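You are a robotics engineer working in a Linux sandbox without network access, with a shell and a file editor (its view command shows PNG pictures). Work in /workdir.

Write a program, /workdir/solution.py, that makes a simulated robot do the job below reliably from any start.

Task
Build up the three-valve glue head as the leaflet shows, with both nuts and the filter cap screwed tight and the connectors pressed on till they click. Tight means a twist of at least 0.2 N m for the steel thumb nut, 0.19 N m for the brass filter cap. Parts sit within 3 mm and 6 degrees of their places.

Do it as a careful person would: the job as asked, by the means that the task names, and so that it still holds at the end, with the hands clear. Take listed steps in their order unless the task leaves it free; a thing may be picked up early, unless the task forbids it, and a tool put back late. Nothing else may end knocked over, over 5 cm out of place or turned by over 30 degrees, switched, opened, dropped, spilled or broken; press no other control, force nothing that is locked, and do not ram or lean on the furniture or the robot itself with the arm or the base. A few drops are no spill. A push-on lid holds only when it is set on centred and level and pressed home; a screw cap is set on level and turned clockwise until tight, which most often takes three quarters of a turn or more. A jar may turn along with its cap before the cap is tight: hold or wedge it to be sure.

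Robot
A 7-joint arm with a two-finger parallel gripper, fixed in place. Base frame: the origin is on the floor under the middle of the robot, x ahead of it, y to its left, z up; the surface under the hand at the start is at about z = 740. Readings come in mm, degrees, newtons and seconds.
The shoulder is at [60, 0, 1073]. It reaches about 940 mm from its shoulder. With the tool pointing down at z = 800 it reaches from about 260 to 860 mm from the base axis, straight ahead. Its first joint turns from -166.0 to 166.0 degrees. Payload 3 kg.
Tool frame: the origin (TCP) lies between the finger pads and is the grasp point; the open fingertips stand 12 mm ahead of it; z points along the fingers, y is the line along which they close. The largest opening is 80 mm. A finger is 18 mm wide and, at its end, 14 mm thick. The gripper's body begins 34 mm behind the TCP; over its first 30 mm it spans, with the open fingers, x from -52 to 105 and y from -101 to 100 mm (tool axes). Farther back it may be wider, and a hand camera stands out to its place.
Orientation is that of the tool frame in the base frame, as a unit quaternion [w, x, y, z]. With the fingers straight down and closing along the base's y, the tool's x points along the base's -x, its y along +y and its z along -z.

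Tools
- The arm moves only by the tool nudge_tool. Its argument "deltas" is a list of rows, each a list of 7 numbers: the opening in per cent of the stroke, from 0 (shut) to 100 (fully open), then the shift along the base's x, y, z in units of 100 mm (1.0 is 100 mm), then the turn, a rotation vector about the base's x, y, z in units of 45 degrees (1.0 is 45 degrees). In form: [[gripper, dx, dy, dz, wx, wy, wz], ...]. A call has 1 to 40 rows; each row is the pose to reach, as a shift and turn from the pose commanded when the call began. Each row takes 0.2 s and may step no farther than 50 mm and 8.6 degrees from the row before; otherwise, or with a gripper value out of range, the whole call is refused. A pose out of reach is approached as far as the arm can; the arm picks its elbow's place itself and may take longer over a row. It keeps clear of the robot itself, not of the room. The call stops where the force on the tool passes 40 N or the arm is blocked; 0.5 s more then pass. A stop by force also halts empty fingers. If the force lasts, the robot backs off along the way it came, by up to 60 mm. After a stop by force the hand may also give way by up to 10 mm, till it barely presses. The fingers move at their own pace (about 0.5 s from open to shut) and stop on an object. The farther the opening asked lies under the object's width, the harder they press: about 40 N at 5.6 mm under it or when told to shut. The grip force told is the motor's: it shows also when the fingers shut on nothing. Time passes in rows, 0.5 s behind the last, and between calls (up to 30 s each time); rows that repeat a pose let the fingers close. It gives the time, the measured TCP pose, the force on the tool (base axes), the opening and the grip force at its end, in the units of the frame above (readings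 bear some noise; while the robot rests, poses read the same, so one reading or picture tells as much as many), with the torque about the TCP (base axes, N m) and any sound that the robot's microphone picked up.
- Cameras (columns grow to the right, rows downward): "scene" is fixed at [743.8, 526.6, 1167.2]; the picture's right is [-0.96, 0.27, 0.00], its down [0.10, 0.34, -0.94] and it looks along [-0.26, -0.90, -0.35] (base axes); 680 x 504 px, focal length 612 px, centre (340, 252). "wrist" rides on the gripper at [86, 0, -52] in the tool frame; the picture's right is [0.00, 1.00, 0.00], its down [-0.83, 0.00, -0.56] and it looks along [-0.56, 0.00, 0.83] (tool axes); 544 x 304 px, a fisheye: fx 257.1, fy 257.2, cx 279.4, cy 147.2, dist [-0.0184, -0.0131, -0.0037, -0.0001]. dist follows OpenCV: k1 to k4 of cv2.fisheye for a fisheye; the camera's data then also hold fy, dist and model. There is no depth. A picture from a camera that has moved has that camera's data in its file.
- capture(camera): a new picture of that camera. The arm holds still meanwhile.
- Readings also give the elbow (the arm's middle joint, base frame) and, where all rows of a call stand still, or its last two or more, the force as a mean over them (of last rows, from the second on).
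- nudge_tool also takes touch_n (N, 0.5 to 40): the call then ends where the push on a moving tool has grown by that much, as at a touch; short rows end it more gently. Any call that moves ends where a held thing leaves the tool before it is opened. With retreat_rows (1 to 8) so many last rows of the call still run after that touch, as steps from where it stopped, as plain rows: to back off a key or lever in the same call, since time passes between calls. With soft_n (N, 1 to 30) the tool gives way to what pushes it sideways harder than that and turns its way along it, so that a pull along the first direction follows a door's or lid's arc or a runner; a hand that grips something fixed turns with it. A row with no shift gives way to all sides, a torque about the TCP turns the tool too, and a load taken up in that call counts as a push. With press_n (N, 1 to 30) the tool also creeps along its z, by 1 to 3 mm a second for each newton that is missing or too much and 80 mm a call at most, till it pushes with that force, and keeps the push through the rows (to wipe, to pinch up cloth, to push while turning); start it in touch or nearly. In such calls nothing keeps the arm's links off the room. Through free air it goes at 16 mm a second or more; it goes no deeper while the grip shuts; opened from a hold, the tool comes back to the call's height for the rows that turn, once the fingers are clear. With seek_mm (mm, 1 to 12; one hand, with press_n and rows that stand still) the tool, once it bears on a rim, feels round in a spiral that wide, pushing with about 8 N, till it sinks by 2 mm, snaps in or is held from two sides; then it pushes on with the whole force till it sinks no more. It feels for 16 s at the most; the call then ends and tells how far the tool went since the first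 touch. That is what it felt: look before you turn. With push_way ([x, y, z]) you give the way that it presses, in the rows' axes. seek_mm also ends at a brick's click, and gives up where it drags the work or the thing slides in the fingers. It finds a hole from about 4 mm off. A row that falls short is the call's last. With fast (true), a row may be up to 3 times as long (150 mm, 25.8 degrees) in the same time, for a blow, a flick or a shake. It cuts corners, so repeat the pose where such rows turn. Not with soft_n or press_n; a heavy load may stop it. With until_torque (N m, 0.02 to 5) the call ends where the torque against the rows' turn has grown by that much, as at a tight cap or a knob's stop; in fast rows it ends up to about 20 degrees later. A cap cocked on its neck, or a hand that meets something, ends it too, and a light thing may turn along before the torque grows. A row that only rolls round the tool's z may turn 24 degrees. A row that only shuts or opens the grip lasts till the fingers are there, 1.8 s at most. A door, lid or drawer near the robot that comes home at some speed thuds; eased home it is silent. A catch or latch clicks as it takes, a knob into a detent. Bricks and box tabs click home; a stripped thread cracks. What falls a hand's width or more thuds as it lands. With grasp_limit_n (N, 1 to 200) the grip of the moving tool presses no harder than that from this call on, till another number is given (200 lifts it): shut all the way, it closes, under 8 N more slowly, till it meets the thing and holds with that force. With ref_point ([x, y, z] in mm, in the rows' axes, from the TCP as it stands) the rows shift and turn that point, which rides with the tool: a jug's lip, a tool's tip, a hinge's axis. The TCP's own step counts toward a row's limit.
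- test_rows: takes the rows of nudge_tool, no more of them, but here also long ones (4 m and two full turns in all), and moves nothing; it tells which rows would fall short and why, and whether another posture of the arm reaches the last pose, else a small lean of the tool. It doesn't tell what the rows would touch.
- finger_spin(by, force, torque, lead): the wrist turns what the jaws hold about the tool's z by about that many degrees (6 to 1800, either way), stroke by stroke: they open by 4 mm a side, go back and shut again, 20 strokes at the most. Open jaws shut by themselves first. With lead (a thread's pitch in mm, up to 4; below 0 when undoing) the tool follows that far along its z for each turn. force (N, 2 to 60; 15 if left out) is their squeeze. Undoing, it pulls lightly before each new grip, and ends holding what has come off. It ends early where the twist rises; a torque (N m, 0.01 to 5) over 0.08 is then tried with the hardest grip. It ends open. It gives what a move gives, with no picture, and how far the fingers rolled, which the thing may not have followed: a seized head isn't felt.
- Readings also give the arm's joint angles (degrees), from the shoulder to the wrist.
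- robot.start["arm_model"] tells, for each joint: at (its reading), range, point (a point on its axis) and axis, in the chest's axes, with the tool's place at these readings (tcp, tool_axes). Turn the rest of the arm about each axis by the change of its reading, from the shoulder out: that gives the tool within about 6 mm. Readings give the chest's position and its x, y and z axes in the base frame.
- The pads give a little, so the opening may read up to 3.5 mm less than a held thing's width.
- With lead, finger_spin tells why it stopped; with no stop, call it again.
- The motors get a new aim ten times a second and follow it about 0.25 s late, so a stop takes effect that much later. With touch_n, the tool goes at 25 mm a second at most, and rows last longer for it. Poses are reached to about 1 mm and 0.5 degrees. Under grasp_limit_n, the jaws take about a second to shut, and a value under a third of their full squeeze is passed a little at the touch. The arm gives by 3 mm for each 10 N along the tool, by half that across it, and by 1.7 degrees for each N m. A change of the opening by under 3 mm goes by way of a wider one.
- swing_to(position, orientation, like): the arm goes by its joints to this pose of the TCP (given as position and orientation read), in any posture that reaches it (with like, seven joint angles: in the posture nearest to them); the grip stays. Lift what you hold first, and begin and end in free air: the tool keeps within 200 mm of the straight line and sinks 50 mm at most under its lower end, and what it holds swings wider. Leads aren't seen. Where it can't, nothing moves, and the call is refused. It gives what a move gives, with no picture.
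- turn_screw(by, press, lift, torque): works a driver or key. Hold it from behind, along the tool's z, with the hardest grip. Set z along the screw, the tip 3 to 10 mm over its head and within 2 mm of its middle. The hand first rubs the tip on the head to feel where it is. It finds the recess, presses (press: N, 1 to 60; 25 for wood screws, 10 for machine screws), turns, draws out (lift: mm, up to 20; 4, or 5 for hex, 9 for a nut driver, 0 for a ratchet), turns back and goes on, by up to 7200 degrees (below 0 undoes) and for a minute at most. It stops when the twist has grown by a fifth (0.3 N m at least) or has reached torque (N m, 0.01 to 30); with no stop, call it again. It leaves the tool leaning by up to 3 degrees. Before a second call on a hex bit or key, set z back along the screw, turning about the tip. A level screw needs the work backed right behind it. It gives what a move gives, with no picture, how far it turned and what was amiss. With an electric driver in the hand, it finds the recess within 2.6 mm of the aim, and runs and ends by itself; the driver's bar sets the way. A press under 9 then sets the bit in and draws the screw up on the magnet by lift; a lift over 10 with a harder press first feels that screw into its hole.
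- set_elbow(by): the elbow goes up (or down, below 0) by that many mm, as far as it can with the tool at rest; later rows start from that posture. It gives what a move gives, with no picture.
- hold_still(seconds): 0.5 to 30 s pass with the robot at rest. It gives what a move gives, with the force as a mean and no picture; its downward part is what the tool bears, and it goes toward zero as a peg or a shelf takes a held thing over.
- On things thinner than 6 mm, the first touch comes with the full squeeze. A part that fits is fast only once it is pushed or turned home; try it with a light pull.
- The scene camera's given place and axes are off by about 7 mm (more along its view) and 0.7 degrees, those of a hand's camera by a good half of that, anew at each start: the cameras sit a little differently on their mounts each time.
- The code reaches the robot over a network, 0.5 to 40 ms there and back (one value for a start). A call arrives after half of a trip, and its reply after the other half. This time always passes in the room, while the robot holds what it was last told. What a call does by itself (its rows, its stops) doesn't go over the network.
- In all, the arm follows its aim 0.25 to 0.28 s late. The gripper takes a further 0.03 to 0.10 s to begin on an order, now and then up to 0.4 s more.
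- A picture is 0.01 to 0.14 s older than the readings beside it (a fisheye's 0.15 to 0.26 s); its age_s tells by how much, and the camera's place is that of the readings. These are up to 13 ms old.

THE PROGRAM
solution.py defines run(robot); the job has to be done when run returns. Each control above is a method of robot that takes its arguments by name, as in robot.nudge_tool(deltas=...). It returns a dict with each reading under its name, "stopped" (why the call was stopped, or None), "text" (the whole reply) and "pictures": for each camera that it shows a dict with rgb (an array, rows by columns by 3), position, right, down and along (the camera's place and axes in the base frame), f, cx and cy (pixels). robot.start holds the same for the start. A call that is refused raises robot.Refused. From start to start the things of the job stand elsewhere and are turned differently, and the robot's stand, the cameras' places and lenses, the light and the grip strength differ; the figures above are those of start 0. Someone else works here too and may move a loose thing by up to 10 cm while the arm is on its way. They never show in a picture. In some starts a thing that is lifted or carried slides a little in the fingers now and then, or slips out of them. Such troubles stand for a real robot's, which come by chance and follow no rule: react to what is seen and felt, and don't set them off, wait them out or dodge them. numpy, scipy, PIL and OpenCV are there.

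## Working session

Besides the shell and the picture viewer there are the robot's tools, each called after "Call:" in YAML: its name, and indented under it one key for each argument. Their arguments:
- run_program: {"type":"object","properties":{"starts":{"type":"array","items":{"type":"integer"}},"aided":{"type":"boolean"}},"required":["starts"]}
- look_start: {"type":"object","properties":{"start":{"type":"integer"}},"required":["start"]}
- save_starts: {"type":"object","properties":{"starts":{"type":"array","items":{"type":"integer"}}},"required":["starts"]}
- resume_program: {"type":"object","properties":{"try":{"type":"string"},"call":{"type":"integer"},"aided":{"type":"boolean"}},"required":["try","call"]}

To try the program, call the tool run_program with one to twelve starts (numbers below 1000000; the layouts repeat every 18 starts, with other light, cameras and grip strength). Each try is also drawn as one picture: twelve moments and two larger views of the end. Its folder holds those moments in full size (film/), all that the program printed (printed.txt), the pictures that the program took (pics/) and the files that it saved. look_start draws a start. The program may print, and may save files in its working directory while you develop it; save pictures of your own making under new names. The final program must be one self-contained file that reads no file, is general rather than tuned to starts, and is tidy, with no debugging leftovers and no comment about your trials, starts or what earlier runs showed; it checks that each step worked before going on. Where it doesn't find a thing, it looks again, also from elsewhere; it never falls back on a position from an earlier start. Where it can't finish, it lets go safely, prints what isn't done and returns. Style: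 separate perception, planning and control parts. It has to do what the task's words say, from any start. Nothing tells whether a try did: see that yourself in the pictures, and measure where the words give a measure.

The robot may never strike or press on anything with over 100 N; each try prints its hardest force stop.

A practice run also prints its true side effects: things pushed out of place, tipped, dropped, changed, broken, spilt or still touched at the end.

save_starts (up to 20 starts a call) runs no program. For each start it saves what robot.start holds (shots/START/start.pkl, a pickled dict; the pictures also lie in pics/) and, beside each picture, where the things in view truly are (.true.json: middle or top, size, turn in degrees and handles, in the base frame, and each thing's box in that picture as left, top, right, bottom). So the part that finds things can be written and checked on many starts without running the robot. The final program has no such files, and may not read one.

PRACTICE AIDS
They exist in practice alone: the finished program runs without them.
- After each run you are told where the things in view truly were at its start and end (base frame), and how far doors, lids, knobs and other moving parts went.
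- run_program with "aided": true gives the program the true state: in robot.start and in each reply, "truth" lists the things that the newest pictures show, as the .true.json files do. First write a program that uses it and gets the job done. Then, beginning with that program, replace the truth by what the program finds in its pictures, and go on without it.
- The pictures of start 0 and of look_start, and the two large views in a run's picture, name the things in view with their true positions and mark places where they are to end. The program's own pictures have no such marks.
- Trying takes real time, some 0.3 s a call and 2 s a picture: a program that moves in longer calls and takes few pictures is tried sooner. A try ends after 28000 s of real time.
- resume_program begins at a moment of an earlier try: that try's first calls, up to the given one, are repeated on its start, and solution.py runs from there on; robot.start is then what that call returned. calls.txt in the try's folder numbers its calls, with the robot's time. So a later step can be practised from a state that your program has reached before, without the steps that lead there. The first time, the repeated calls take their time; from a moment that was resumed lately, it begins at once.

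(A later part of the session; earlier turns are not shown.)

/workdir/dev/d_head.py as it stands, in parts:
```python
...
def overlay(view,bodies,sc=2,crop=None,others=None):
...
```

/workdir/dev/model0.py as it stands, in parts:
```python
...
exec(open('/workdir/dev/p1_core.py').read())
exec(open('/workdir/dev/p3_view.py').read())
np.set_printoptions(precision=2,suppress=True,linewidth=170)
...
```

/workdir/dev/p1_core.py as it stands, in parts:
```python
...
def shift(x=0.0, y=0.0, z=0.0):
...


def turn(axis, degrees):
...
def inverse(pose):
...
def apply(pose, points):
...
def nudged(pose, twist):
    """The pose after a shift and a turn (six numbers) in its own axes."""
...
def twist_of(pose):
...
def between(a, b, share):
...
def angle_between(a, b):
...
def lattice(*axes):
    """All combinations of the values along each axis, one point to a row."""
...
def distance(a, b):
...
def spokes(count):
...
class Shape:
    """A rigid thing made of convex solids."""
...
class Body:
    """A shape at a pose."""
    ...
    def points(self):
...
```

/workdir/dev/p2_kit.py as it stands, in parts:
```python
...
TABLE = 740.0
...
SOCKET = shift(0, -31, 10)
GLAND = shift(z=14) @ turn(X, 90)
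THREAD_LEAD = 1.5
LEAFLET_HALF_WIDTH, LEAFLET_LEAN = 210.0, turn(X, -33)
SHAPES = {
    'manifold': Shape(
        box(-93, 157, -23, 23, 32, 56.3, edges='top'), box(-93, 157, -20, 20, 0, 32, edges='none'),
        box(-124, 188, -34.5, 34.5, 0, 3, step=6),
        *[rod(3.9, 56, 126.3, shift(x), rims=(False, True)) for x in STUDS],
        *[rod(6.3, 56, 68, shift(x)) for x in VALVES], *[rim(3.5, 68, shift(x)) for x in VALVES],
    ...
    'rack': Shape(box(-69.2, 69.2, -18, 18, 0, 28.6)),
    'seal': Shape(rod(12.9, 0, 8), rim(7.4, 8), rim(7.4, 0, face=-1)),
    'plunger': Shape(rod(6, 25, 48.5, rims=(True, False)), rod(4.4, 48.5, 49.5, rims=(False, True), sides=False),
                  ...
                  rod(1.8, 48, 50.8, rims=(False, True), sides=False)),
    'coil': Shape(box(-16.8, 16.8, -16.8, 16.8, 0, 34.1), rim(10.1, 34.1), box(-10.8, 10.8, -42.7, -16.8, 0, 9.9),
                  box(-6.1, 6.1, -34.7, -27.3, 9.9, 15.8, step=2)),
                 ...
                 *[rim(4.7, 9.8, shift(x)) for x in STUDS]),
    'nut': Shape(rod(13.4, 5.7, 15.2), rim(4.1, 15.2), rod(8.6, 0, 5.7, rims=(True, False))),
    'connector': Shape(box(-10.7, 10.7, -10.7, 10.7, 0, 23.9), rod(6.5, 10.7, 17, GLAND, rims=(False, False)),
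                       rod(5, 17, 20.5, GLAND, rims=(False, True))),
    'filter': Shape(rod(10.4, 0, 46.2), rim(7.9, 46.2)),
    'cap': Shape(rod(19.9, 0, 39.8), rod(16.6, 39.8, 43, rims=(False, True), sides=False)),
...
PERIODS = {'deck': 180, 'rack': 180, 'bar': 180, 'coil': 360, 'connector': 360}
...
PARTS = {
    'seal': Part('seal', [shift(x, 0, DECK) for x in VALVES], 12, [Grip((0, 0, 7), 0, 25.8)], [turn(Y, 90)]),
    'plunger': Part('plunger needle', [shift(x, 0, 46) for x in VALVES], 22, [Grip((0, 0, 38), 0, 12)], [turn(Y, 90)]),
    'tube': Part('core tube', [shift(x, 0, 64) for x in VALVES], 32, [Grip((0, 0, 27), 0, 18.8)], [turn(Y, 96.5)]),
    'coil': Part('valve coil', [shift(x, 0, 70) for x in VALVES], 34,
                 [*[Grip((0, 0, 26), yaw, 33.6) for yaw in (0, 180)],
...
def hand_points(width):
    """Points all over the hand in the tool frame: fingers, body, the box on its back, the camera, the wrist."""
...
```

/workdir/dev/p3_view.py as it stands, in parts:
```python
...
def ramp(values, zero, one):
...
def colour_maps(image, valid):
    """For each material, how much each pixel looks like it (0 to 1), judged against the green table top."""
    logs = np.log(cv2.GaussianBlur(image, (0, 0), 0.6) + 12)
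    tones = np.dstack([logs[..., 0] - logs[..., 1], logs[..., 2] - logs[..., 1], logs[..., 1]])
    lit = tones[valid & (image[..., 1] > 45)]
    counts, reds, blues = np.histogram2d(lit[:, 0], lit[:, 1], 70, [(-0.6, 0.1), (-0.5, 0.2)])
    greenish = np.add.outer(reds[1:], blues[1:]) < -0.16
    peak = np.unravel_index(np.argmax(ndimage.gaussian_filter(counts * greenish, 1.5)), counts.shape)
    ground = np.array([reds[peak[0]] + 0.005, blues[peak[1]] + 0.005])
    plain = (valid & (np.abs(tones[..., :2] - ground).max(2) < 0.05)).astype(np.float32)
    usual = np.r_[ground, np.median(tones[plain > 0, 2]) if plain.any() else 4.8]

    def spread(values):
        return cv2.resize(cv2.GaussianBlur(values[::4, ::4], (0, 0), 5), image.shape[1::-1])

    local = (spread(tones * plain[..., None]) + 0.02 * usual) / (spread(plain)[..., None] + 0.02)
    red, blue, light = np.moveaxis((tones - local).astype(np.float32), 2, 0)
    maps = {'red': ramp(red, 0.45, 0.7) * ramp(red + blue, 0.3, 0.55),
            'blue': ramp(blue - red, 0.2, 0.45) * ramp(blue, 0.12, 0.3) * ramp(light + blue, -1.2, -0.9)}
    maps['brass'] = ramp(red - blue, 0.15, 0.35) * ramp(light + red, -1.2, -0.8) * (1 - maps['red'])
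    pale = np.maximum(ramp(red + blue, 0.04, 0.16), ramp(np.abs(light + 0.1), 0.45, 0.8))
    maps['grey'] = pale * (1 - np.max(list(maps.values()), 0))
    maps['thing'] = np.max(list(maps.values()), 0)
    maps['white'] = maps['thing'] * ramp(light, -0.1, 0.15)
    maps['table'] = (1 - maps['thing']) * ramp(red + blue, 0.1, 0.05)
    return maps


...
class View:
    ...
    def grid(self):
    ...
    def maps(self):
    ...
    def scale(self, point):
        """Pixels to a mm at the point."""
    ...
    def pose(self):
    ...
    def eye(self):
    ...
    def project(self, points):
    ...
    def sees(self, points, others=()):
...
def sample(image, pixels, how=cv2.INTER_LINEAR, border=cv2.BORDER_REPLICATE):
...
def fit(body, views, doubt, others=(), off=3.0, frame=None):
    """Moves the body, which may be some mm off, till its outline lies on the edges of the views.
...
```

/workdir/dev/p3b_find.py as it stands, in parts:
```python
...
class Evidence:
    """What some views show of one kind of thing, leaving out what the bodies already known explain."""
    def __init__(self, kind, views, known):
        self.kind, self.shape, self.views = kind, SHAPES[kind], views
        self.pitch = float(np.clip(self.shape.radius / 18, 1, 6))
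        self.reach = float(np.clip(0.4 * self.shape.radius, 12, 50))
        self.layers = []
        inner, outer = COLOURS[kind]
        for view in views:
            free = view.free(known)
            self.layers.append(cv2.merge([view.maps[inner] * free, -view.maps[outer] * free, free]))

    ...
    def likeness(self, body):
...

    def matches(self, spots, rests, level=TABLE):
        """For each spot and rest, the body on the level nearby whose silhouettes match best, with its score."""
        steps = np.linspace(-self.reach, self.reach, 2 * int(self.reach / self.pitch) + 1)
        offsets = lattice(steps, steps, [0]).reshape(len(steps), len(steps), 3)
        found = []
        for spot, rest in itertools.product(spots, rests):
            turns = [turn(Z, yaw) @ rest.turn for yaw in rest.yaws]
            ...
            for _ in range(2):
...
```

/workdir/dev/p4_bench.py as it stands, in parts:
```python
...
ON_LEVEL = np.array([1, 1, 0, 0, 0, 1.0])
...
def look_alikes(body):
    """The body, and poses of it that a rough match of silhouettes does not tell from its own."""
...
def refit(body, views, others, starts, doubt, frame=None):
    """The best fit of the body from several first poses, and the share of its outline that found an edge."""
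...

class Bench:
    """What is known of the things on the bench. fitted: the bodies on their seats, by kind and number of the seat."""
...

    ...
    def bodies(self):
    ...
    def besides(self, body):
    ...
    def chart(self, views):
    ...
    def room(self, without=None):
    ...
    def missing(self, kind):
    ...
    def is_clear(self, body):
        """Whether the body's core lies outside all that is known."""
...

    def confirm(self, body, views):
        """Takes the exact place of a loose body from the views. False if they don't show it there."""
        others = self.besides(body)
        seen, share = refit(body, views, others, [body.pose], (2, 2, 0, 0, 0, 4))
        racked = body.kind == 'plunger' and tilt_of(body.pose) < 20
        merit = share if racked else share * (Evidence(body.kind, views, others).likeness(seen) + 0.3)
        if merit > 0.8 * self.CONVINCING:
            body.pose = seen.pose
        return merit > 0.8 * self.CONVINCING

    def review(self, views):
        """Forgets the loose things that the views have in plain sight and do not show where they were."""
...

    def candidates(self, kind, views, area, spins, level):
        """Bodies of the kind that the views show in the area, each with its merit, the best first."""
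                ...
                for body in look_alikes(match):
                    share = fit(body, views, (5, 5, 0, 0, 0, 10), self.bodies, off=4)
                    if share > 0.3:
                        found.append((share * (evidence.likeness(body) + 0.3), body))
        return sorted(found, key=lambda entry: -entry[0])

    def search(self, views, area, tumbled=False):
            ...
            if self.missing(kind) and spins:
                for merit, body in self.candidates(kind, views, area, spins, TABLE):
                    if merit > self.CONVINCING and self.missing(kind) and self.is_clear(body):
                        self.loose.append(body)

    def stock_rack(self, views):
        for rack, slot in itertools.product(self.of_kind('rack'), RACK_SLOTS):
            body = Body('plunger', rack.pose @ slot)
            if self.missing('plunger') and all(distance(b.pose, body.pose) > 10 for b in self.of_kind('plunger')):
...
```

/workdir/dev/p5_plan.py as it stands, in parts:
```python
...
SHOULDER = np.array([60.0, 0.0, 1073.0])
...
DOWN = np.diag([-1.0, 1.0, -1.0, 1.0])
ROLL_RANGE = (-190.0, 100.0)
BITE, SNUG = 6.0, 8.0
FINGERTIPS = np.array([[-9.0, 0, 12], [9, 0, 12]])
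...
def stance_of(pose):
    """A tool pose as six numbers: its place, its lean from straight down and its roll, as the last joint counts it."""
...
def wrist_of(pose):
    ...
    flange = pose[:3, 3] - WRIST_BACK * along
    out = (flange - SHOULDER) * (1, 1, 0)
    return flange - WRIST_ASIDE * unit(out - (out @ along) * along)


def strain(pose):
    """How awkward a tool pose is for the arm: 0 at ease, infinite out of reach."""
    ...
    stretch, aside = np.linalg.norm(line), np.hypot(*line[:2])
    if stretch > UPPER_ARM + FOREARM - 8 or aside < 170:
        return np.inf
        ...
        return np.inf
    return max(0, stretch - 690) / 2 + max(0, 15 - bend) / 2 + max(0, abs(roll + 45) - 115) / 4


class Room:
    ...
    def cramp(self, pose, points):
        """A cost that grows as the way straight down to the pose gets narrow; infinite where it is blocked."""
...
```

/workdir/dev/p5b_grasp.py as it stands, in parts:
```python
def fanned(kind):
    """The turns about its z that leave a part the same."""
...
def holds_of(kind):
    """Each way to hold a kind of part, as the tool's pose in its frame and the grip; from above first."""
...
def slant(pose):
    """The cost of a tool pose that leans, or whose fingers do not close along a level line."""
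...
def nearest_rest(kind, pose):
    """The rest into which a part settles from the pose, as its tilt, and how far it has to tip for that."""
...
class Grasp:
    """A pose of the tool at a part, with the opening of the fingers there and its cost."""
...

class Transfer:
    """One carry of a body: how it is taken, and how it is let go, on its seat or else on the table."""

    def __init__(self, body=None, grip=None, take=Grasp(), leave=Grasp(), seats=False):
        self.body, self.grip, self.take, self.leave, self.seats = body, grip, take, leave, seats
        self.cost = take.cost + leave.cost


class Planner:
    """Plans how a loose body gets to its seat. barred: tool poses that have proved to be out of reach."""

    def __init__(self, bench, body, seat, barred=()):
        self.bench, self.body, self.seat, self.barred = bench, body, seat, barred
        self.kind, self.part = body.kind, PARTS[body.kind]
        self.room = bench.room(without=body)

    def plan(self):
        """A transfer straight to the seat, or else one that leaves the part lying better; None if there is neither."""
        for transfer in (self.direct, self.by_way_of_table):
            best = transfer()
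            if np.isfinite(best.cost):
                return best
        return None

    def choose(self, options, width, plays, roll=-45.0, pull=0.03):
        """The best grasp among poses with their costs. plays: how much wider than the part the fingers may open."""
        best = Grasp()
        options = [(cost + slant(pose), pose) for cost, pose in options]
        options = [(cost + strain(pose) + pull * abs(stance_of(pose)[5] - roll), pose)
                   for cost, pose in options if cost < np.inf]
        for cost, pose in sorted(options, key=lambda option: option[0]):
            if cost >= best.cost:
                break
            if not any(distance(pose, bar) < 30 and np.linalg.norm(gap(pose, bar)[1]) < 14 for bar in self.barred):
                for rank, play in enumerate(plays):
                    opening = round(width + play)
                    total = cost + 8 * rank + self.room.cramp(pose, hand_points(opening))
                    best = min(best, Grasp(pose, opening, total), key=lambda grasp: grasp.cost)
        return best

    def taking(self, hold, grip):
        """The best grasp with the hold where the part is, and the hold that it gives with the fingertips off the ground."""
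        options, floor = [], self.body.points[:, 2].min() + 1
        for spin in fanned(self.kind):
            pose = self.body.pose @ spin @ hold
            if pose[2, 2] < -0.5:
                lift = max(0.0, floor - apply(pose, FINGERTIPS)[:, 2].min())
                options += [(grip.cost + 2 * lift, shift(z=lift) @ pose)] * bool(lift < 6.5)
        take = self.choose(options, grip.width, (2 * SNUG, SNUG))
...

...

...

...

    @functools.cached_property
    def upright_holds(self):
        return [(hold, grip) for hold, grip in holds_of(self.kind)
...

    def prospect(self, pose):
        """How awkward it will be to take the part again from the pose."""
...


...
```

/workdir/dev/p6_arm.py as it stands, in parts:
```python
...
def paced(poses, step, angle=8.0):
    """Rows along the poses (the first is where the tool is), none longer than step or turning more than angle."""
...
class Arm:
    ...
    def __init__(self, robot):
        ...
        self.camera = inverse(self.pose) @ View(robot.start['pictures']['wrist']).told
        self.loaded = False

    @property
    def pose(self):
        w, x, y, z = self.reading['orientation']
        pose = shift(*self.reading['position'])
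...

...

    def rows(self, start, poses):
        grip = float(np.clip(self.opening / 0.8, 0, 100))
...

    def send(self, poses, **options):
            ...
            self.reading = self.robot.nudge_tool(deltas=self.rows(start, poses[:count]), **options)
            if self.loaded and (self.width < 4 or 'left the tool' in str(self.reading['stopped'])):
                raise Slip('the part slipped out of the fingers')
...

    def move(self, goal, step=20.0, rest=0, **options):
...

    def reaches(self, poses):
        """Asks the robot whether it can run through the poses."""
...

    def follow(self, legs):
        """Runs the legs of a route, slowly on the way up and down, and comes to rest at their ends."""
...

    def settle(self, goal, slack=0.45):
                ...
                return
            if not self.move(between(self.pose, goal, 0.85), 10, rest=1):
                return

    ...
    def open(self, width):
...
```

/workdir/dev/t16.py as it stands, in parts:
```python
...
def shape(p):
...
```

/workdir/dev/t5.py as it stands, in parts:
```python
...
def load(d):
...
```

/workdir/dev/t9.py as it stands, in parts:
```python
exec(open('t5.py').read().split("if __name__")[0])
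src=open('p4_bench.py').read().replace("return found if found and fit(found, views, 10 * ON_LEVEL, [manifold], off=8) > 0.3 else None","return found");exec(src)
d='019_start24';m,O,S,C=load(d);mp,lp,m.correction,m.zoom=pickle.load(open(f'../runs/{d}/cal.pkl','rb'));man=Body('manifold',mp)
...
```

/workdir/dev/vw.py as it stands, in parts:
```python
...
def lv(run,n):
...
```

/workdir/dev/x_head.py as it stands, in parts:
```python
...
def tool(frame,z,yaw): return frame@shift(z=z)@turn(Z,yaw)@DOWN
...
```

View /workdir/view/m.png

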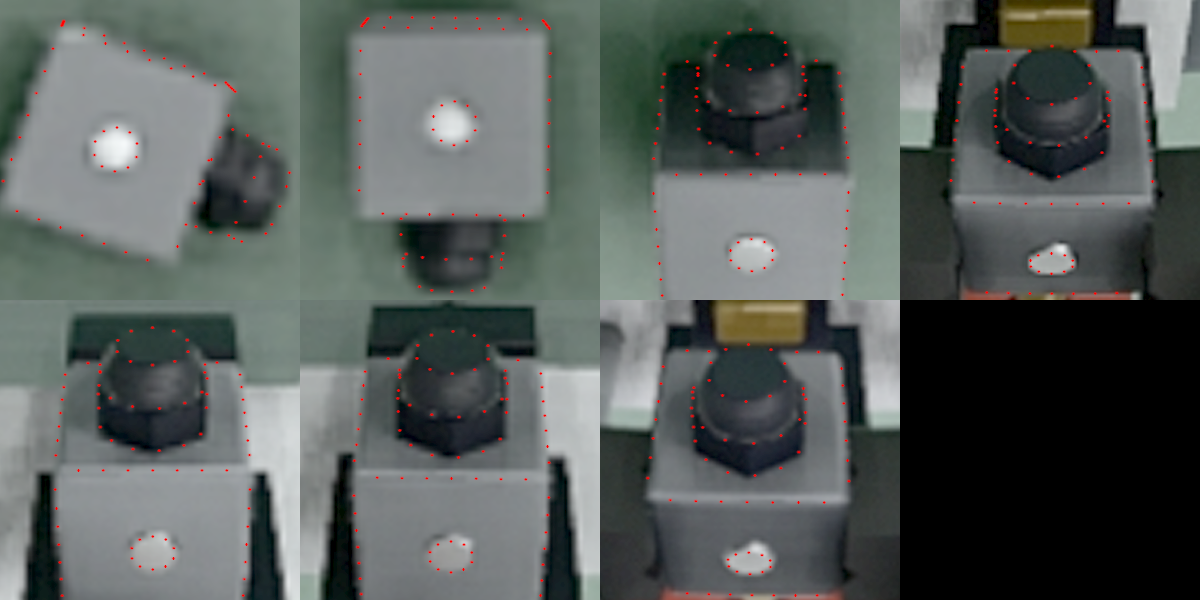

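```bash
cd /workdir/dev; mkdir -p bak && cp p*.py bak/ && python3 - <<'E'
def sub(f,a,b,n=1):
    s=open(f).read();assert s.count(a)>=1,(f,a);open(f,'w').write(s.replace(a,b) if n==0 else s.replace(a,b,n))
sub('p2_kit.py',"""    'connector': Shape(box(-10.7, 10.7, -10.7, 10.7, 0, 23.9), rod(6.5, 10.7, 17, GLAND, rims=(False, False)),
                       rod(5, 17, 20.5, GLAND, rims=(False, True))),
""","""    'connector': Shape(box(-10.8, 10.8, -10.7, 10.7, 1, 23.5), box(-10, 10, -10, 10, 0, 1, edges='none'), rim(2.5, 25),
                       rod(6.2, 10.7, 16.5, GLAND), rod(5.7, 16.5, 19.3, GLAND, rims=(False, False)),
                       rod(4.1, 19.3, 20.7, GLAND, rims=(False, True), sides=False)),
""")
sub('p2_kit.py',"""GLAND = shift(z=14) @ turn(X, 90)
""","""GLAND = shift(z=13.9) @ turn(X, 90)
GLAND_SPOTS = apply(GLAND, np.vstack([r * spokes(8) + z * Z for r, z in ((2.5, 20.8), (5.8, 18), (6.3, 14))]))
""")
sub('p3_view.py',"""    maps['table'] =""","""    maps['dark'] = ramp(light, -0.55, -0.95)
    maps['table'] =""")
sub('p3b_find.py',"self.kind, self.shape, self.views = kind, SHAPES[kind], views\n","self.kind, self.shape, self.views, self.known = kind, SHAPES[kind], views, known\n")
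sub('p3b_find.py',"""    def matches(self""","""    def gland(self, body):
        \"\"\"Whether a connector's black gland is where its pose has it: 1 if so, 0 if not, a half where it is hidden.\"\"\"
        spots, votes = apply(body.pose, GLAND_SPOTS), [0.5] * 4
        for view in self.views:
            votes += list(sample(view.maps['dark'], view.project(spots))[view.sees(spots, [body, *self.known])])
        return float(np.mean(votes))

    def merit(self, body, share):
        \"\"\"How sure it is that the body is there, given the share of its outline that lies on edges.

        Silhouettes only count against the table.
        \"\"\"
        raised = body.points[:, 2].min() > TABLE + 3.5
        merit = share if raised else share * (self.likeness(body) + 0.3)
        return merit * (0.6 + 0.5 * self.gland(body)) if self.kind == 'connector' else merit

    def matches(self""")
E
cat > t17.py <<'E'
__name__='x';exec(open('vw.py').read())
def slides(body,view,others):
    def trial(move,doubt):
        frame=view.tool@move
        moved=Body(body.kind,frame@inverse(view.tool)@body.pose)
        share=fit(moved,[view],doubt,others,frame=frame)
        return share,twist_of(inverse(view.tool)@moved.pose@inverse(body.pose)@view.tool)
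    still=trial(np.eye(4),(0.5,0.7,0.5,0.1,0.5,0.5))
    T=[trial(shift(dx,0,dz)@turn(Y,p),(1.5,0.7,1.5,0.1,3,0.5)) for dx,dz,p in lattice((-5,0,5),(-4,0,4,8),range(-24,25,8))]
    return still,max(T,key=lambda t:t[0]-0.003*abs(t[1][4])-0.01*np.hypot(t[1][0],t[1][2]))
for run in ('020_start25','021_start25','023_start0','023_start24','023_start26'):
    for f in sorted(glob.glob('/workdir/runs/%s/v*.pkl'%run))[:78 if run[-2:]=='24' else 200]:
        r=pickle.load(open(f,'rb'))
        if not r.get('held') or 'seat' not in r['who']: continue
        n=int(f[-7:-4]);v=lv(run,n);s,b=slides(v.held,v,v.bodies)
        T=[t for t in v.truth or [] if {'filter':'screen'}.get(v.held.kind,v.held.kind) in t['name'] and np.linalg.norm(t['centre']-v.held.middle)<15]
        print(run[-2:],n,v.held.kind[:5],'still %.2f best %.2f'%(s[0],b[0]),np.round(b[1][[0,2,4]],1),'truth',*[(np.round((t['centre']-v.held.middle)@v.tool[:3,:3],0)[[0,2]],t['tilt']) for t in T])
E
python3 t17.py
```

```text
25 18 seal still 0.63 best 0.64 [-1.2  0.2  0.6] truth (array([-1.,  0.]), 0)
25 21 seal still 0.71 best 0.70 [-0.9  0.2  0.2] truth (array([2., 0.]), 0)
25 24 seal still 0.48 best 0.66 [-4.5  2.5 -2.6] truth (array([-1., -0.]), 0)
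25 27 plung still 0.46 best 0.66 [ 3.2 -2.7  1.3] truth (array([-1.,  0.]), 0)
25 30 plung still 0.30 best 0.61 [-0.8 -0.1  4.9] truth (array([-0.,  0.]), 0)
25 33 plung still 0.51 best 0.63 [ 0.5 -0.9  3. ] truth (array([-0.,  0.]), 0)
25 36 tube still 0.62 best 0.65 [-0.8 -0.7  1.7] truth (array([-0., -0.]), 0)
25 39 tube still 0.63 best 0.63 [-0.5 -0.4  1.2] truth (array([-1.,  0.]), 0)
25 42 tube still 0.65 best 0.67 [-0.7 -0.1  1.5] truth (array([-0., -1.]), 0)
25 56 coil still 0.72 best 0.72 [-0.1 -0.2 -0.8] truth (array([-0.,  0.]), 0)
25 59 coil still 0.71 best 0.71 [-0.3 -0.  -1. ] truth (array([-1.,  1.]), 0)
25 62 coil still 0.54 best 0.72 [ 0.4 -1.   5.6] truth (array([ 2., -1.]), 7)
25 65 bar still 0.77 best 0.77 [-0.2 -0.6 -0.2] truth (array([-0., -0.]), 0)
25 68 nut still 0.64 best 0.66 [-1.2 -0.8 -0.6] truth
25 81 nut still 0.63 best 0.66 [-1.5 -0.8 -1. ] truth
25 82 nut still 0.63 best 0.63 [-0.8 -1.  -0.6] truth
25 83 nut still 0.61 best 0.62 [-0.2  0.2 -0.2] truth
25 96 nut still 0.69 best 0.70 [-1.2 -0.3  0. ] truth
25 97 nut still 0.11 best 0.65 [-2.9 -1.  -1.5] truth
25 98 nut still 0.08 best 0.62 [-2.5 -1.2 -1.5] truth
25 123 nut still 0.65 best 0.64 [-0.4 -0.5  0.8] truth
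25 124 nut still 0.66 best 0.70 [ 0.  -2.5 -0.7] truth
25 125 nut still 0.66 best 0.68 [ 0.4  0.  -1.1] truth
25 138 nut still 0.61 best 0.66 [-2.1 -0.5 -1. ] truth
25 139 nut still 0.57 best 0.62 [-1.7 -0.5 -1.5] truth
25 140 nut still 0.67 best 0.67 [-0.4  0.2 -0.7] truth
25 153 nut still 0.61 best 0.63 [-1.3 -0.6 -0.5] truth
25 154 nut still 0.58 best 0.63 [-2.3  0.1 -1.1] truth
25 155 nut still 0.66 best 0.68 [-1.4 -1.7 -0.7] truth
25 168 nut still 0.64 best 0.67 [-1.3 -0.  -0.5] truth
25 169 nut still 0.63 best 0.66 [-0.5 -1.  -1.4] truth
25 170 nut still 0.67 best 0.71 [ 0.2 -0.6 -1.6] truth
t0 22 seal still 0.56 best 0.59 [-1.9  0.6 -0.8] truth (array([0., 0.]), 0)
t0 25 seal still 0.48 best 0.52 [-2.2  1.  -1.4] truth (array([1., 0.]), 0)
t0 28 seal still 0.51 best 0.61 [-0.9  0.9 -1.9] truth (array([ 1., -0.]), 0)
24 18 seal still 0.57 best 0.61 [-1.5  0.6 -1.6] truth (array([0., 0.]), 0)
24 21 seal still 0.54 best 0.55 [-0.7 -0.1  0.3] truth (array([ 0., -0.]), 0)
24 24 seal still 0.58 best 0.63 [-2.4  0.7 -2.1] truth (array([ 0., -1.]), 0)
24 27 plung still 0.42 best 0.86 [ 3.9 -3.1  0.1] truth (array([-1., -0.]), 0)
24 30 plung still 0.31 best 0.75 [ 3.9 -3.2 -0.6] truth (array([-0., -0.]), 0)
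24 33 plung still 0.64 best 0.84 [ 4.4 -2.9 -0. ] truth (array([ 0., -1.]), 0)
24 36 tube still 0.63 best 0.64 [-0.1 -0.7  0.5] truth (array([-1., -1.]), 1)
24 39 tube still 0.62 best 0.63 [-0.1 -0.2 -0.5] truth (array([ 0., -0.]), 0)
24 42 tube still 0.66 best 0.64 [-1.  -0.4  1.8] truth (array([-0.,  0.]), 0)
24 45 coil still 0.45 best 0.49 [-0.7  1.9  1.1] truth (array([-0.,  1.]), 2)
24 48 coil still 0.68 best 0.68 [-0.6  0.4 -0.6] truth (array([-0.,  1.]), 0)
24 51 coil still 0.71 best 0.72 [ 0.4 -0.5 -0.5] truth (array([ 0., -0.]), 0)
24 54 coil still 0.69 best 0.71 [-1.2 -0.3  0.2] truth (array([-0.,  0.]), 0)
24 57 bar still 0.64 best 0.70 [ 1.1 -1.   1. ] truth (array([ 1., -0.]), 0)
24 60 nut still 0.64 best 0.65 [-0.8 -0.3 -0.3] truth
24 63 nut still 0.75 best 0.75 [-0.6 -0.5  0.4] truth
24 66 conne still 0.52 best 0.47 [-0.2 -0.1 -2.4] truth
24 67 conne still 0.25 best 0.41 [ 1.4 -0.1 -7.7] truth
24 68 conne still 0.27 best 0.35 [ 1.3 -0.9  1.8] truth
24 73 conne still 0.32 best 0.70 [0.4 3.8 0.1] truth (array([-1.,  5.]), 1)
26 18 seal still 0.51 best 0.54 [-1.5  0.3 -0.2] truth (array([-0., -0.]), 1)
26 21 seal still 0.56 best 0.57 [-0.9  0.   0.8] truth (array([-0., -1.]), 0)
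26 24 seal still 0.56 best 0.59 [-1.7  0.3  0. ] truth (array([-0., -0.]), 1)
26 27 plung still 0.50 best 0.74 [ 3.  -3.   0.5] truth (array([-1., -1.]), 0)
26 30 plung still 0.37 best 0.86 [ 4.1 -3.5 -0.8] truth (array([-1., -1.]), 0)
26 33 plung still 0.56 best 0.85 [ 4.1 -3.3 -0.9] truth (array([-0., -0.]), 0)
26 48 tube still 0.55 best 0.59 [-0.7 -0.1  1.9] truth (array([ 0., -0.]), 0)
26 62 tube still 0.57 best 0.60 [-0.4 -0.5  1.4] truth (array([ 1., -0.]), 0)
26 65 tube still 0.63 best 0.64 [-0.5  0.8 -0.6] truth (array([0., 0.]), 0)
26 68 coil still 0.18 best 0.67 [-1.8  0.3 16.4] truth (array([ 3., -0.]), 17)
26 71 coil still 0.66 best 0.66 [-0.5  0.1 -0.6] truth (array([-0.,  0.]), 0)
26 74 coil still 0.72 best 0.72 [ 0.2 -0.3 -0.3] truth (array([1., 0.]), 0)
26 77 bar still 0.82 best 0.82 [ 0.2 -0.5  0. ] truth (array([ 0., -1.]), 0)
26 80 nut still 0.72 best 0.72 [-0.4 -0.8  0.8] truth
26 83 nut still 0.76 best 0.76 [-0.3 -0.4  0.5] truth
26 86 conne still 0.63 best 0.65 [ 0.7 -0.9  1.1] truth (array([0., 0.]), 0)
26 93 conne still 0.68 best 0.68 [0.7 0.3 0.8] truth
```

```bash
cd /workdir/dev; cat > t18.py <<'E'
__name__='x';exec(open('vw.py').read())
ims=[]
for run,n in (('023_start24',27),('023_start24',26),('023_start24',28),('020_start25',30),('023_start24',18),('023_start24',36)):
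    v=lv(run,n);b=v.held or min([x for x in v.bodies if x.kind=='plunger'],key=lambda x:distance(x.pose,v.tool))
    if n==28: b=Body('plunger',v.bodies[0].pose@PARTS['plunger'].seats[0])
    h=24*v.scale(b.middle);ims.append(np.uint8(255*(overlay(v,[b],200/h,(b.middle+(0,0,5),h),v.bodies+[b])/255.)**.7))
grid(ims,3)
E
python3 t18.py
```

```text
(no output)
```

View /workdir/view/m.png

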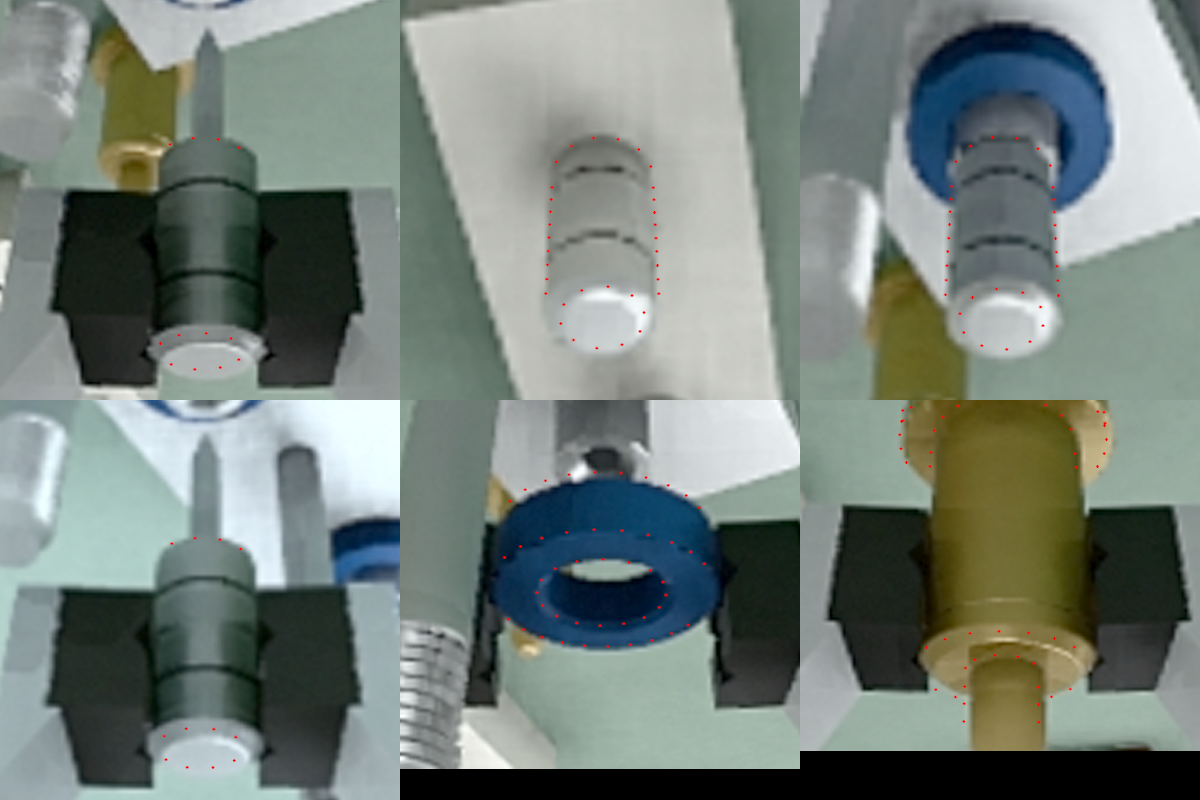

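```bash
cd /workdir/dev; cat > t19.py <<'E'
__name__='x';exec(open('vw.py').read())
def sets_of(kind,runs=('020_start25','023_start24','023_start26','023_start0')):
    S=[]
    for run in runs:
        last=None
        for f in sorted(glob.glob('/workdir/runs/%s/v*.pkl'%run))[16:78 if run[-2:]=='24' else 95]:
            r=pickle.load(open(f,'rb'));n=int(f[-7:-4])
            if r.get('held') and r['held'][0]==kind and r['who'].startswith('seat'):
                v=lv(run,n);S.append(('hand',v.held.pose,v,(.3,.7,.3,.1,.3,.1),v.bodies))
                p=lv(run,n-1)
                if p.who.startswith('take'):
                    b=min([x for x in p.bodies if x.kind==kind],key=lambda x:distance(x.pose,p.tool));S.append(('hover',b.pose,p,(1,1,0,0,0,0),[x for x in p.bodies if x is not b]))
                q=lv(run,n+1)
                if q.who.startswith('inspect'):
                    seat=min([q.bodies[0].pose@s for s in PARTS[kind].seats],key=lambda s:distance(s,q.tool));S.append(('seat',seat,q,(.5,.5,0,0,0,0),q.bodies))
    return S
def tune(kind,make,p,limit=21):
    S=sets_of(kind)[:limit]
    def score(shape): return np.array([fit(Body(kind,pose,shape),[v],d,o,off=1.2) for _,pose,v,d,o in S])
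    def by(s): return {k:round(float(np.mean([x for x,e in zip(s,S) if e[0]==k])),2) for k in ('hand','hover','seat')}
    print(kind,len(S),'old',by(score(SHAPES[kind])))
    p=np.array(p,float);best=score(make(*p)).mean()
    for step in (.4,.2,.1):
        for i in range(len(p)):
            for s in (1,-1):
                while True:
                    q=p.copy();q[i]+=s*step;m=score(make(*q)).mean()
                    if m>best+.001: p,best=q,m
                    else: break
    print('  ',p,by(score(make(*p))),flush=True)
if sys.argv[1]=='a':
    tune('plunger',lambda r,z0,z1,rt,zt,rn,g1,g2:Shape(rod(r,z0,z1,rims=(True,False)),rod(rt,z1,zt,rims=(False,True),sides=False),rod(rn,6,z0,rims=(False,False)),rod(.8,0,6,rims=(False,False),sides=False),rod(r,g1,g2,sides=False)),[6,25,49,4.6,50.2,1.8,32,42.5])
    tune('plunger',lambda r,z0,z1,rt,zt,rn:Shape(rod(r,z0,z1,rims=(True,False)),rod(rt,z1,zt,rims=(False,True),sides=False),rod(rn,6,z0,rims=(False,False)),rod(.8,0,6,rims=(False,False),sides=False)),[6,25,49,4.6,50.2,1.8])
    tune('seal',lambda r,z0,h,ri:Shape(rod(r,z0,h),rim(ri,h),rim(ri,0,face=-1)),[12.9,0,8,7.4])
else:
    tune('tube',lambda r,z0,h,r2,h2,r3,h3,r4,h4:Shape(rod(r,z0,h),rod(r2,h,h2),rod(r3,h2,h3,rims=(True,False)),rod(r4,h3,h4,rims=(False,True),sides=False)),[13.7,0,6.1,9.4,39.4,3.9,48,1.8,50.8])
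    tune('nut',lambda r,z0,h,ri,r2,z2:Shape(rod(r,z0,h),rim(ri,h),rod(r2,z2,z0,rims=(True,False))),[13.4,5.7,15.2,4.1,8.6,0])
E
(python3 t19.py a > /tmp/a.txt 2>&1 &  python3 t19.py b > /tmp/b.txt 2>&1; wait); cat /tmp/a.txt /tmp/b.txt
```

```text
plunger 21 old {'hand': 0.3, 'hover': 0.79, 'seat': 0.71}
   [ 6.  24.7 49.   4.4 50.5  2.  31.6 42.5] {'hand': 0.79, 'hover': 0.8, 'seat': 0.73}
plunger 21 old {'hand': 0.3, 'hover': 0.79, 'seat': 0.71}
   [ 6.  24.  49.2  4.5 50.2  2. ] {'hand': 0.78, 'hover': 0.82, 'seat': 0.7}
seal 21 old {'hand': 0.54, 'hover': 0.79, 'seat': 0.76}
   [12.9  0.2  8.   7.9] {'hand': 0.65, 'hover': 0.81, 'seat': 0.84}
tube 21 old {'hand': 0.59, 'hover': 0.68, 'seat': 0.61}
   [13.9  0.   6.1  9.4 37.7  4.  48.4  2.2 51.2] {'hand': 0.66, 'hover': 0.77, 'seat': 0.71}
nut 18 old {'hand': 0.52, 'hover': 0.68, 'seat': 0.73}
   [13.4  6.1 15.6  4.3  7.4  0. ] {'hand': 0.68, 'hover': 0.71, 'seat': 0.76}
```

```bash
cd /workdir/dev; cat > edit.py <<'E'
def sub(f,a,b):
    f='/workdir/dev/'+f;s=open(f).read();assert s.count(a)==1,(f,s.count(a),a);open(f,'w').write(s.replace(a,b))
def span(f,start,end,new):
    f='/workdir/dev/'+f;s=open(f).read();assert s.count(start)==1,(f,s.count(start),start);i=s.index(start);j=s.index(end,i) if end else len(s);open(f,'w').write(s[:i]+new+s[j:])
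E
python3 - <<'E'
from edit import *
span('p2_kit.py',"    'seal': Shape(","    'coil': Shape(","""    'seal': Shape(rod(12.9, 0, 8), rim(7.9, 8), rim(7.9, 0, face=-1)),
    'plunger': Shape(rod(6, 24.5, 49, rims=(True, False)), rod(4.45, 49, 50.3, rims=(False, True), sides=False),
                     rod(6, 31.6, 42.5, sides=False), rod(2, 6, 24.5, rims=(False, False)),
                     rod(0.8, 0, 6, rims=(False, False), sides=False)),
    'tube': Shape(rod(13.9, 0, 6.1), rod(9.4, 6, 37.8), rod(4, 37.8, 48.4, rims=(True, False)),
                  rod(2.2, 48.4, 51.2, rims=(False, True), sides=False)),
""")
sub('p2_kit.py',"rod(13.4, 5.7, 15.2), rim(4.1, 15.2), rod(8.6, 0, 5.7, rims=(True, False))","rod(13.4, 6.1, 15.6), rim(4.3, 15.6), rod(7.6, 0, 6.1, rims=(True, False))")

# --- bench
span('p4_bench.py',"class Bench:","    @property\n    def bodies",'''def slide_in_hand(body, view, others):
    """How a held body has slid between the pads, as a move in the tool's frame; None if it has stayed put."""
    def trial(move, doubt):
        frame = view.tool @ move
        moved = Body(body.kind, frame @ inverse(view.tool) @ body.pose)
        share = fit(moved, [view], doubt, others, frame=frame)
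        slide = twist_of(inverse(view.tool) @ moved.pose @ inverse(body.pose) @ view.tool) * (1, 0, 1, 0, 1, 0)
        return share - 0.003 * abs(slide[4]) - 0.01 * np.linalg.norm(slide[:3]), slide

    still = trial(np.eye(4), (0.5, 0.7, 0.5, 0.1, 0.5, 0.5))[0]
    best, slide = max((trial(shift(x, 0, z) @ turn(Y, pitch), (1.5, 0.7, 1.5, 0.1, 3, 0.5))
                       for x, z, pitch in lattice((-5, 0, 5), (-4, 0, 4, 8), range(-24, 25, 8))), key=lambda t: t[0])
    return nudged(np.eye(4), slide) if best > max(0.35, still + 0.1) else None


class Bench:
    """What is known of the things on the bench.

    fitted: the bodies on their seats, by kind and number of the seat.
    suspects: for each kind, places where a picture hinted at one without showing it for sure.
    """
    SEARCH_ORDER = ('bar', 'cap', 'tube', 'seal', 'rack', 'coil', 'connector', 'nut', 'filter', 'plunger')
    CONVINCING, CONFIRMING, SUSPICIOUS = 0.45, 0.33, 0.2

    def __init__(self, manifold, leaflet, views):
        self.manifold, self.leaflet = manifold, leaflet
        self.loose, self.fitted, self.suspects = [], {}, {}
        self.chart(views)

''')
span('p4_bench.py',"    def confirm(self","    def review(",'''    def confirm(self, body, views):
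        """Takes the exact place of a loose body from the views. False if they don't show it there."""
        others = self.besides(body)
        evidence, trials = Evidence(body.kind, views, others), look_alikes(body)
        merits = [evidence.merit(trial, fit(trial, views, (2, 2, 0, 0, 0, 4), others)) for trial in trials]
        best = int(np.argmax(np.array(merits) - 0.05 * (np.arange(len(trials)) > 0)))
        if merits[best] > self.CONFIRMING:
            body.pose = trials[best].pose
        return merits[best] > self.CONFIRMING

''')
sub('p4_bench.py',"""                    share = fit(body, views, (5, 5, 0, 0, 0, 10), self.bodies, off=4)
                    if share > 0.3:
                        found.append((share * (evidence.likeness(body) + 0.3), body))
""","""                    if fit(body, views, (5, 5, 0, 0, 0, 10), self.bodies, off=4) > 0.3:
                        found.append((evidence.merit(body, fit(body, views, 3 * ON_LEVEL, self.bodies)), body))
""")
sub('p4_bench.py',"""                for merit, body in self.candidates(kind, views, area, spins, TABLE):
                    if merit > self.CONVINCING and self.missing(kind) and self.is_clear(body):
                        self.loose.append(body)
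""","""                for merit, body in self.candidates(kind, views, area, spins, TABLE):
                    if merit > self.SUSPICIOUS and self.missing(kind) and self.is_clear(body):
                        if merit > self.CONVINCING:
                            self.loose.append(body)
                        else:
                            self.suspects.setdefault(kind, []).append(body.middle)
""")
open('p4_bench.py','a').write('''
    def on_seat(self, kind, index, views):
        """The part as the views show it on or just over its seat, or None."""
        seat = self.seat(kind, index)
        body, share = refit(Body(kind, seat), views, self.bodies, [shift(z=up) @ seat for up in (0, 4, 8, 12)],
                            (0.5, 0.5, 3, 1.5, 1.5, 4), seat)
        return body if share > 0.42 else None

    def sits_right(self, body, index):
        error = twist_of(inverse(self.seat(body.kind, index)) @ body.pose)
        twisted = body.kind in PERIODS and abs(error[5]) > 2.5
        return not twisted and np.linalg.norm(error[:3]) < 2.2 and np.linalg.norm(error[3:5]) < 4.5

    def enter(self, body, index):
        """Counts the body as fitted. A coil keeps the turn that it was seen to have, for its connector's sake."""
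        seat = self.seat(body.kind, index)
        twist = twist_of(inverse(seat) @ body.pose)[5] if body.kind == 'coil' else 0
        self.fitted[body.kind, index] = Body(body.kind, seat @ turn(Z, twist))

    def locate_coil(self, index, view, held):
        coil = self.fitted['coil', index]
        seen, share = refit(coil, [view], [*self.besides(coil), held], [coil.pose], (0.5, 0.5, 0.2, 0.2, 0.2, 2), coil.pose)
        if share > 0.4:
            coil.pose = seen.pose
''')

# --- reach
sub('p5_plan.py',"ROLL_RANGE = (-190.0, 100.0)","ROLL_RANGE = (-207.0, 117.0)")
sub('p5_plan.py',"""    out = (flange - SHOULDER) * (1, 1, 0)
""","""    out = flange - SHOULDER
    out[2] = max(out[2], -0.3 * np.hypot(*out[:2]))
""")
sub('p5_plan.py',"FOREARM - 8 or","FOREARM - 1.5 or")
sub('p5_plan.py',"""    return max(0, stretch - 690) / 2 + max(0, 15 - bend) / 2 + max(0, abs(roll + 45) - 115) / 4
""","""    excess = np.maximum(0, [stretch - 690, stretch - 706, 15 - bend, abs(roll + 45) - 115, abs(roll + 45) - 142])
    return float(excess @ (0.5, 2, 0.5, 0.25, 1.5))
""")

# --- planner
span('p5b_grasp.py',"class Transfer:","class Planner:",'''class Transfer:
    """One carry of a body: its grip, the tool's pose in its frame, and the grasps where it is taken and left."""

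    def __init__(self, body=None, grip=None, hold=None, take=Grasp(), leave=Grasp()):
        self.body, self.grip, self.hold, self.take, self.leave = body, grip, hold, take, leave
        self.cost = take.cost + leave.cost


''')
span('p5b_grasp.py',"class Planner:","    @functools.cached_property\n    def upright_holds",'''class Planner:
    """Plans how a loose body gets to its seat. barred: tool poses that have proved to be out of reach."""
    DETOUR = 200.0

    def __init__(self, bench, body, seat, barred):
        self.bench, self.body, self.seat, self.barred = bench, body, seat, barred
        self.kind, self.part = body.kind, PARTS[body.kind]
        self.room = bench.room(without=body)

    def plan(self):
        """A transfer straight to the seat, or else one that leaves the part lying better."""
        direct = self.direct()
        return direct if direct.cost < np.inf else self.by_way_of_table()

    def choose(self, options, width, plays, roll=-45.0, pull=0.03):
        """The best grasp among poses with their costs. plays: how much wider than the part the fingers may open."""
        best = Grasp()
        options = [(cost + slant(pose), pose) for cost, pose in options]
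        options = [(cost + strain(pose) + pull * abs(stance_of(pose)[5] - roll), pose)
                   for cost, pose in options if cost < np.inf]
        for cost, pose in sorted(options, key=lambda option: option[0]):
            if cost >= best.cost:
                break
            if not any(distance(pose, bar) < 30 and np.linalg.norm(gap(pose, bar)[1]) < 9 for bar in self.barred):
                for rank, play in enumerate(plays):
                    opening = round(width + play)
                    total = cost + 8 * rank + self.room.cramp(pose, hand_points(opening))
                    best = min(best, Grasp(pose, opening, total), key=lambda grasp: grasp.cost)
        return best

    def taking(self, hold, grip):
        """The best grasp with the hold where the part is, and the hold that it gives with the fingertips off the ground.

        The hand may come askew to a part with flat sides, which then turns into the closing pads.
        """
        best, held, floor = Grasp(), None, self.body.points[:, 2].min() + 1
        options = []
        for spin in fanned(self.kind):
            pose = self.body.pose @ spin @ hold
            if pose[2, 2] < -0.5:
                lift = max(0.0, floor - apply(pose, FINGERTIPS)[:, 2].min())
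                options += [(grip.cost + 2 * lift, shift(z=lift) @ pose)] * bool(lift < 6.5)
        for askew in (0, 10, -10, 20, -20) if self.kind in PERIODS else (0,):
            if 4 * abs(askew) < best.cost:
                pivot = shift(*(self.body.pose @ grip.frame)[:3, 3])
                swing = pivot @ turn(Z, askew) @ inverse(pivot)
                take = self.choose([(cost + 4 * abs(askew), swing @ pose) for cost, pose in options], grip.width,
                                   (2 * SNUG + abs(askew) / 3,) + (SNUG,) * (askew == 0))
                if take.cost < best.cost:
                    best, held = take, inverse(swing @ self.body.pose) @ take.pose
        return best, held

    def seating(self, hold, grip, roll):
        """The best grasp with which the part, so held, is put on its seat."""
        if (self.part.thread or self.kind == 'connector') and angle_between(hold[:3, 2], -Z) > 2.5:
            return Grasp()
        options = [(0.0, self.seat @ spin @ hold) for spin in fanned(self.kind)]
        return self.choose(options, grip.width, (SNUG, SNUG - 3), *((-160.0, 0.15) if self.part.thread else (roll,)))

    def direct(self):
        best = Transfer()
        for hold, grip in holds_of(self.kind):
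            if slant(hold) + grip.cost < best.cost:
                take, held = self.taking(hold, grip)
                if take.cost + slant(hold) < best.cost:
                    leave = self.seating(held, grip, stance_of(take.pose)[5])
                    best = min(best, Transfer(self.body, grip, held, take, leave), key=lambda t: t.cost)
        return best

    def lowerings(self, hold, grip):
        """Tool poses over the origin from which the part, so held, settles on a level, with their costs."""
        found = []
        for lean in range(-55, 56, 5):
            tool = turn(Y, lean) @ DOWN
            tilt, tip = nearest_rest(self.kind, tool @ inverse(hold))
            height = -apply(tool @ inverse(hold), self.body.shape.corners)[:, 2].min()
            fall = max(0.0, 1.5 - height - apply(tool, hand_points(round(grip.width)))[:, 2].min())
            if fall < 9:
                cost = self.DETOUR + 150 * round(tilt / 90) + 3 * (tip + fall) + 200 * (tip > 21)
                found.append((cost, shift(z=height + fall) @ tool))
        return sorted(found, key=lambda option: option[0] + slant(option[1]))

    def laying(self, hold, grip):
        """The best grasp with which the part, so held, is set down where there is room, as upright as may be."""
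        best = Grasp()
        for cost, tool in self.lowerings(hold, grip):
            if cost + slant(tool) < best.cost:
                poses = [shift(*spot) @ turn(Z, yaw) @ tool for spot in self.clearings for yaw in range(0, 360, 15)]
                leave = self.choose([(cost + self.prospect(pose @ inverse(hold)), pose) for pose in poses],
                                    grip.width, (2 * SNUG,))
                best = min(best, leave, key=lambda grasp: grasp.cost)
        return best

    def by_way_of_table(self):
        options, best = [], Transfer()
        for hold, grip in holds_of(self.kind):
            take, held = self.taking(hold, grip)
            for cost, tool in self.lowerings(held, grip)[:1] if take.cost < np.inf else ():
                options.append((take.cost + cost + slant(tool), grip, held, take))
        for least, grip, held, take in sorted(options, key=lambda option: option[0]):
            if least < best.cost:
                best = min(best, Transfer(self.body, grip, held, take, self.laying(held, grip)), key=lambda t: t.cost)
        return best

    @functools.cached_property
    def clearings(self):
        return self.room.clearings(self.bench.top, self.body.place)

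''')

# --- arm
sub('p6_arm.py',"        self.loaded = False\n\n    @property\n    def pose","        self.loaded = False\n        self.clicks = 0\n\n    @property\n    def pose")
span('p6_arm.py',"    @property\n    def heard","    def rows(","")
sub('p6_arm.py',"""            if self.loaded and (self.width < 4""","""            self.clicks += 'snap' in str(self.reading.get('heard'))
            if self.loaded and (self.width < 4""")
span('p6_arm.py',"    def reaches(","    def follow(",'''    def reaches(self, legs):
        """Asks the robot whether it can run along the legs."""
        poses = paced([self.pose, *itertools.chain(*legs)], 80, 25)[:39] + [legs[-1][-1]]
        return 'would fall short' not in self.robot.test_rows(deltas=self.rows(self.pose, poses))['text']

''')
sub('p6_arm.py',"""            if not self.move(between(self.pose, goal, 0.85), 10, rest=1):
""","""            if np.linalg.norm(self.force) > 6 or not self.move(between(self.pose, goal, 0.85), 10, rest=1):
""")
E
grep -n "test_rows" -r x_*.py t*.py | head
```

```text
(no output)
```

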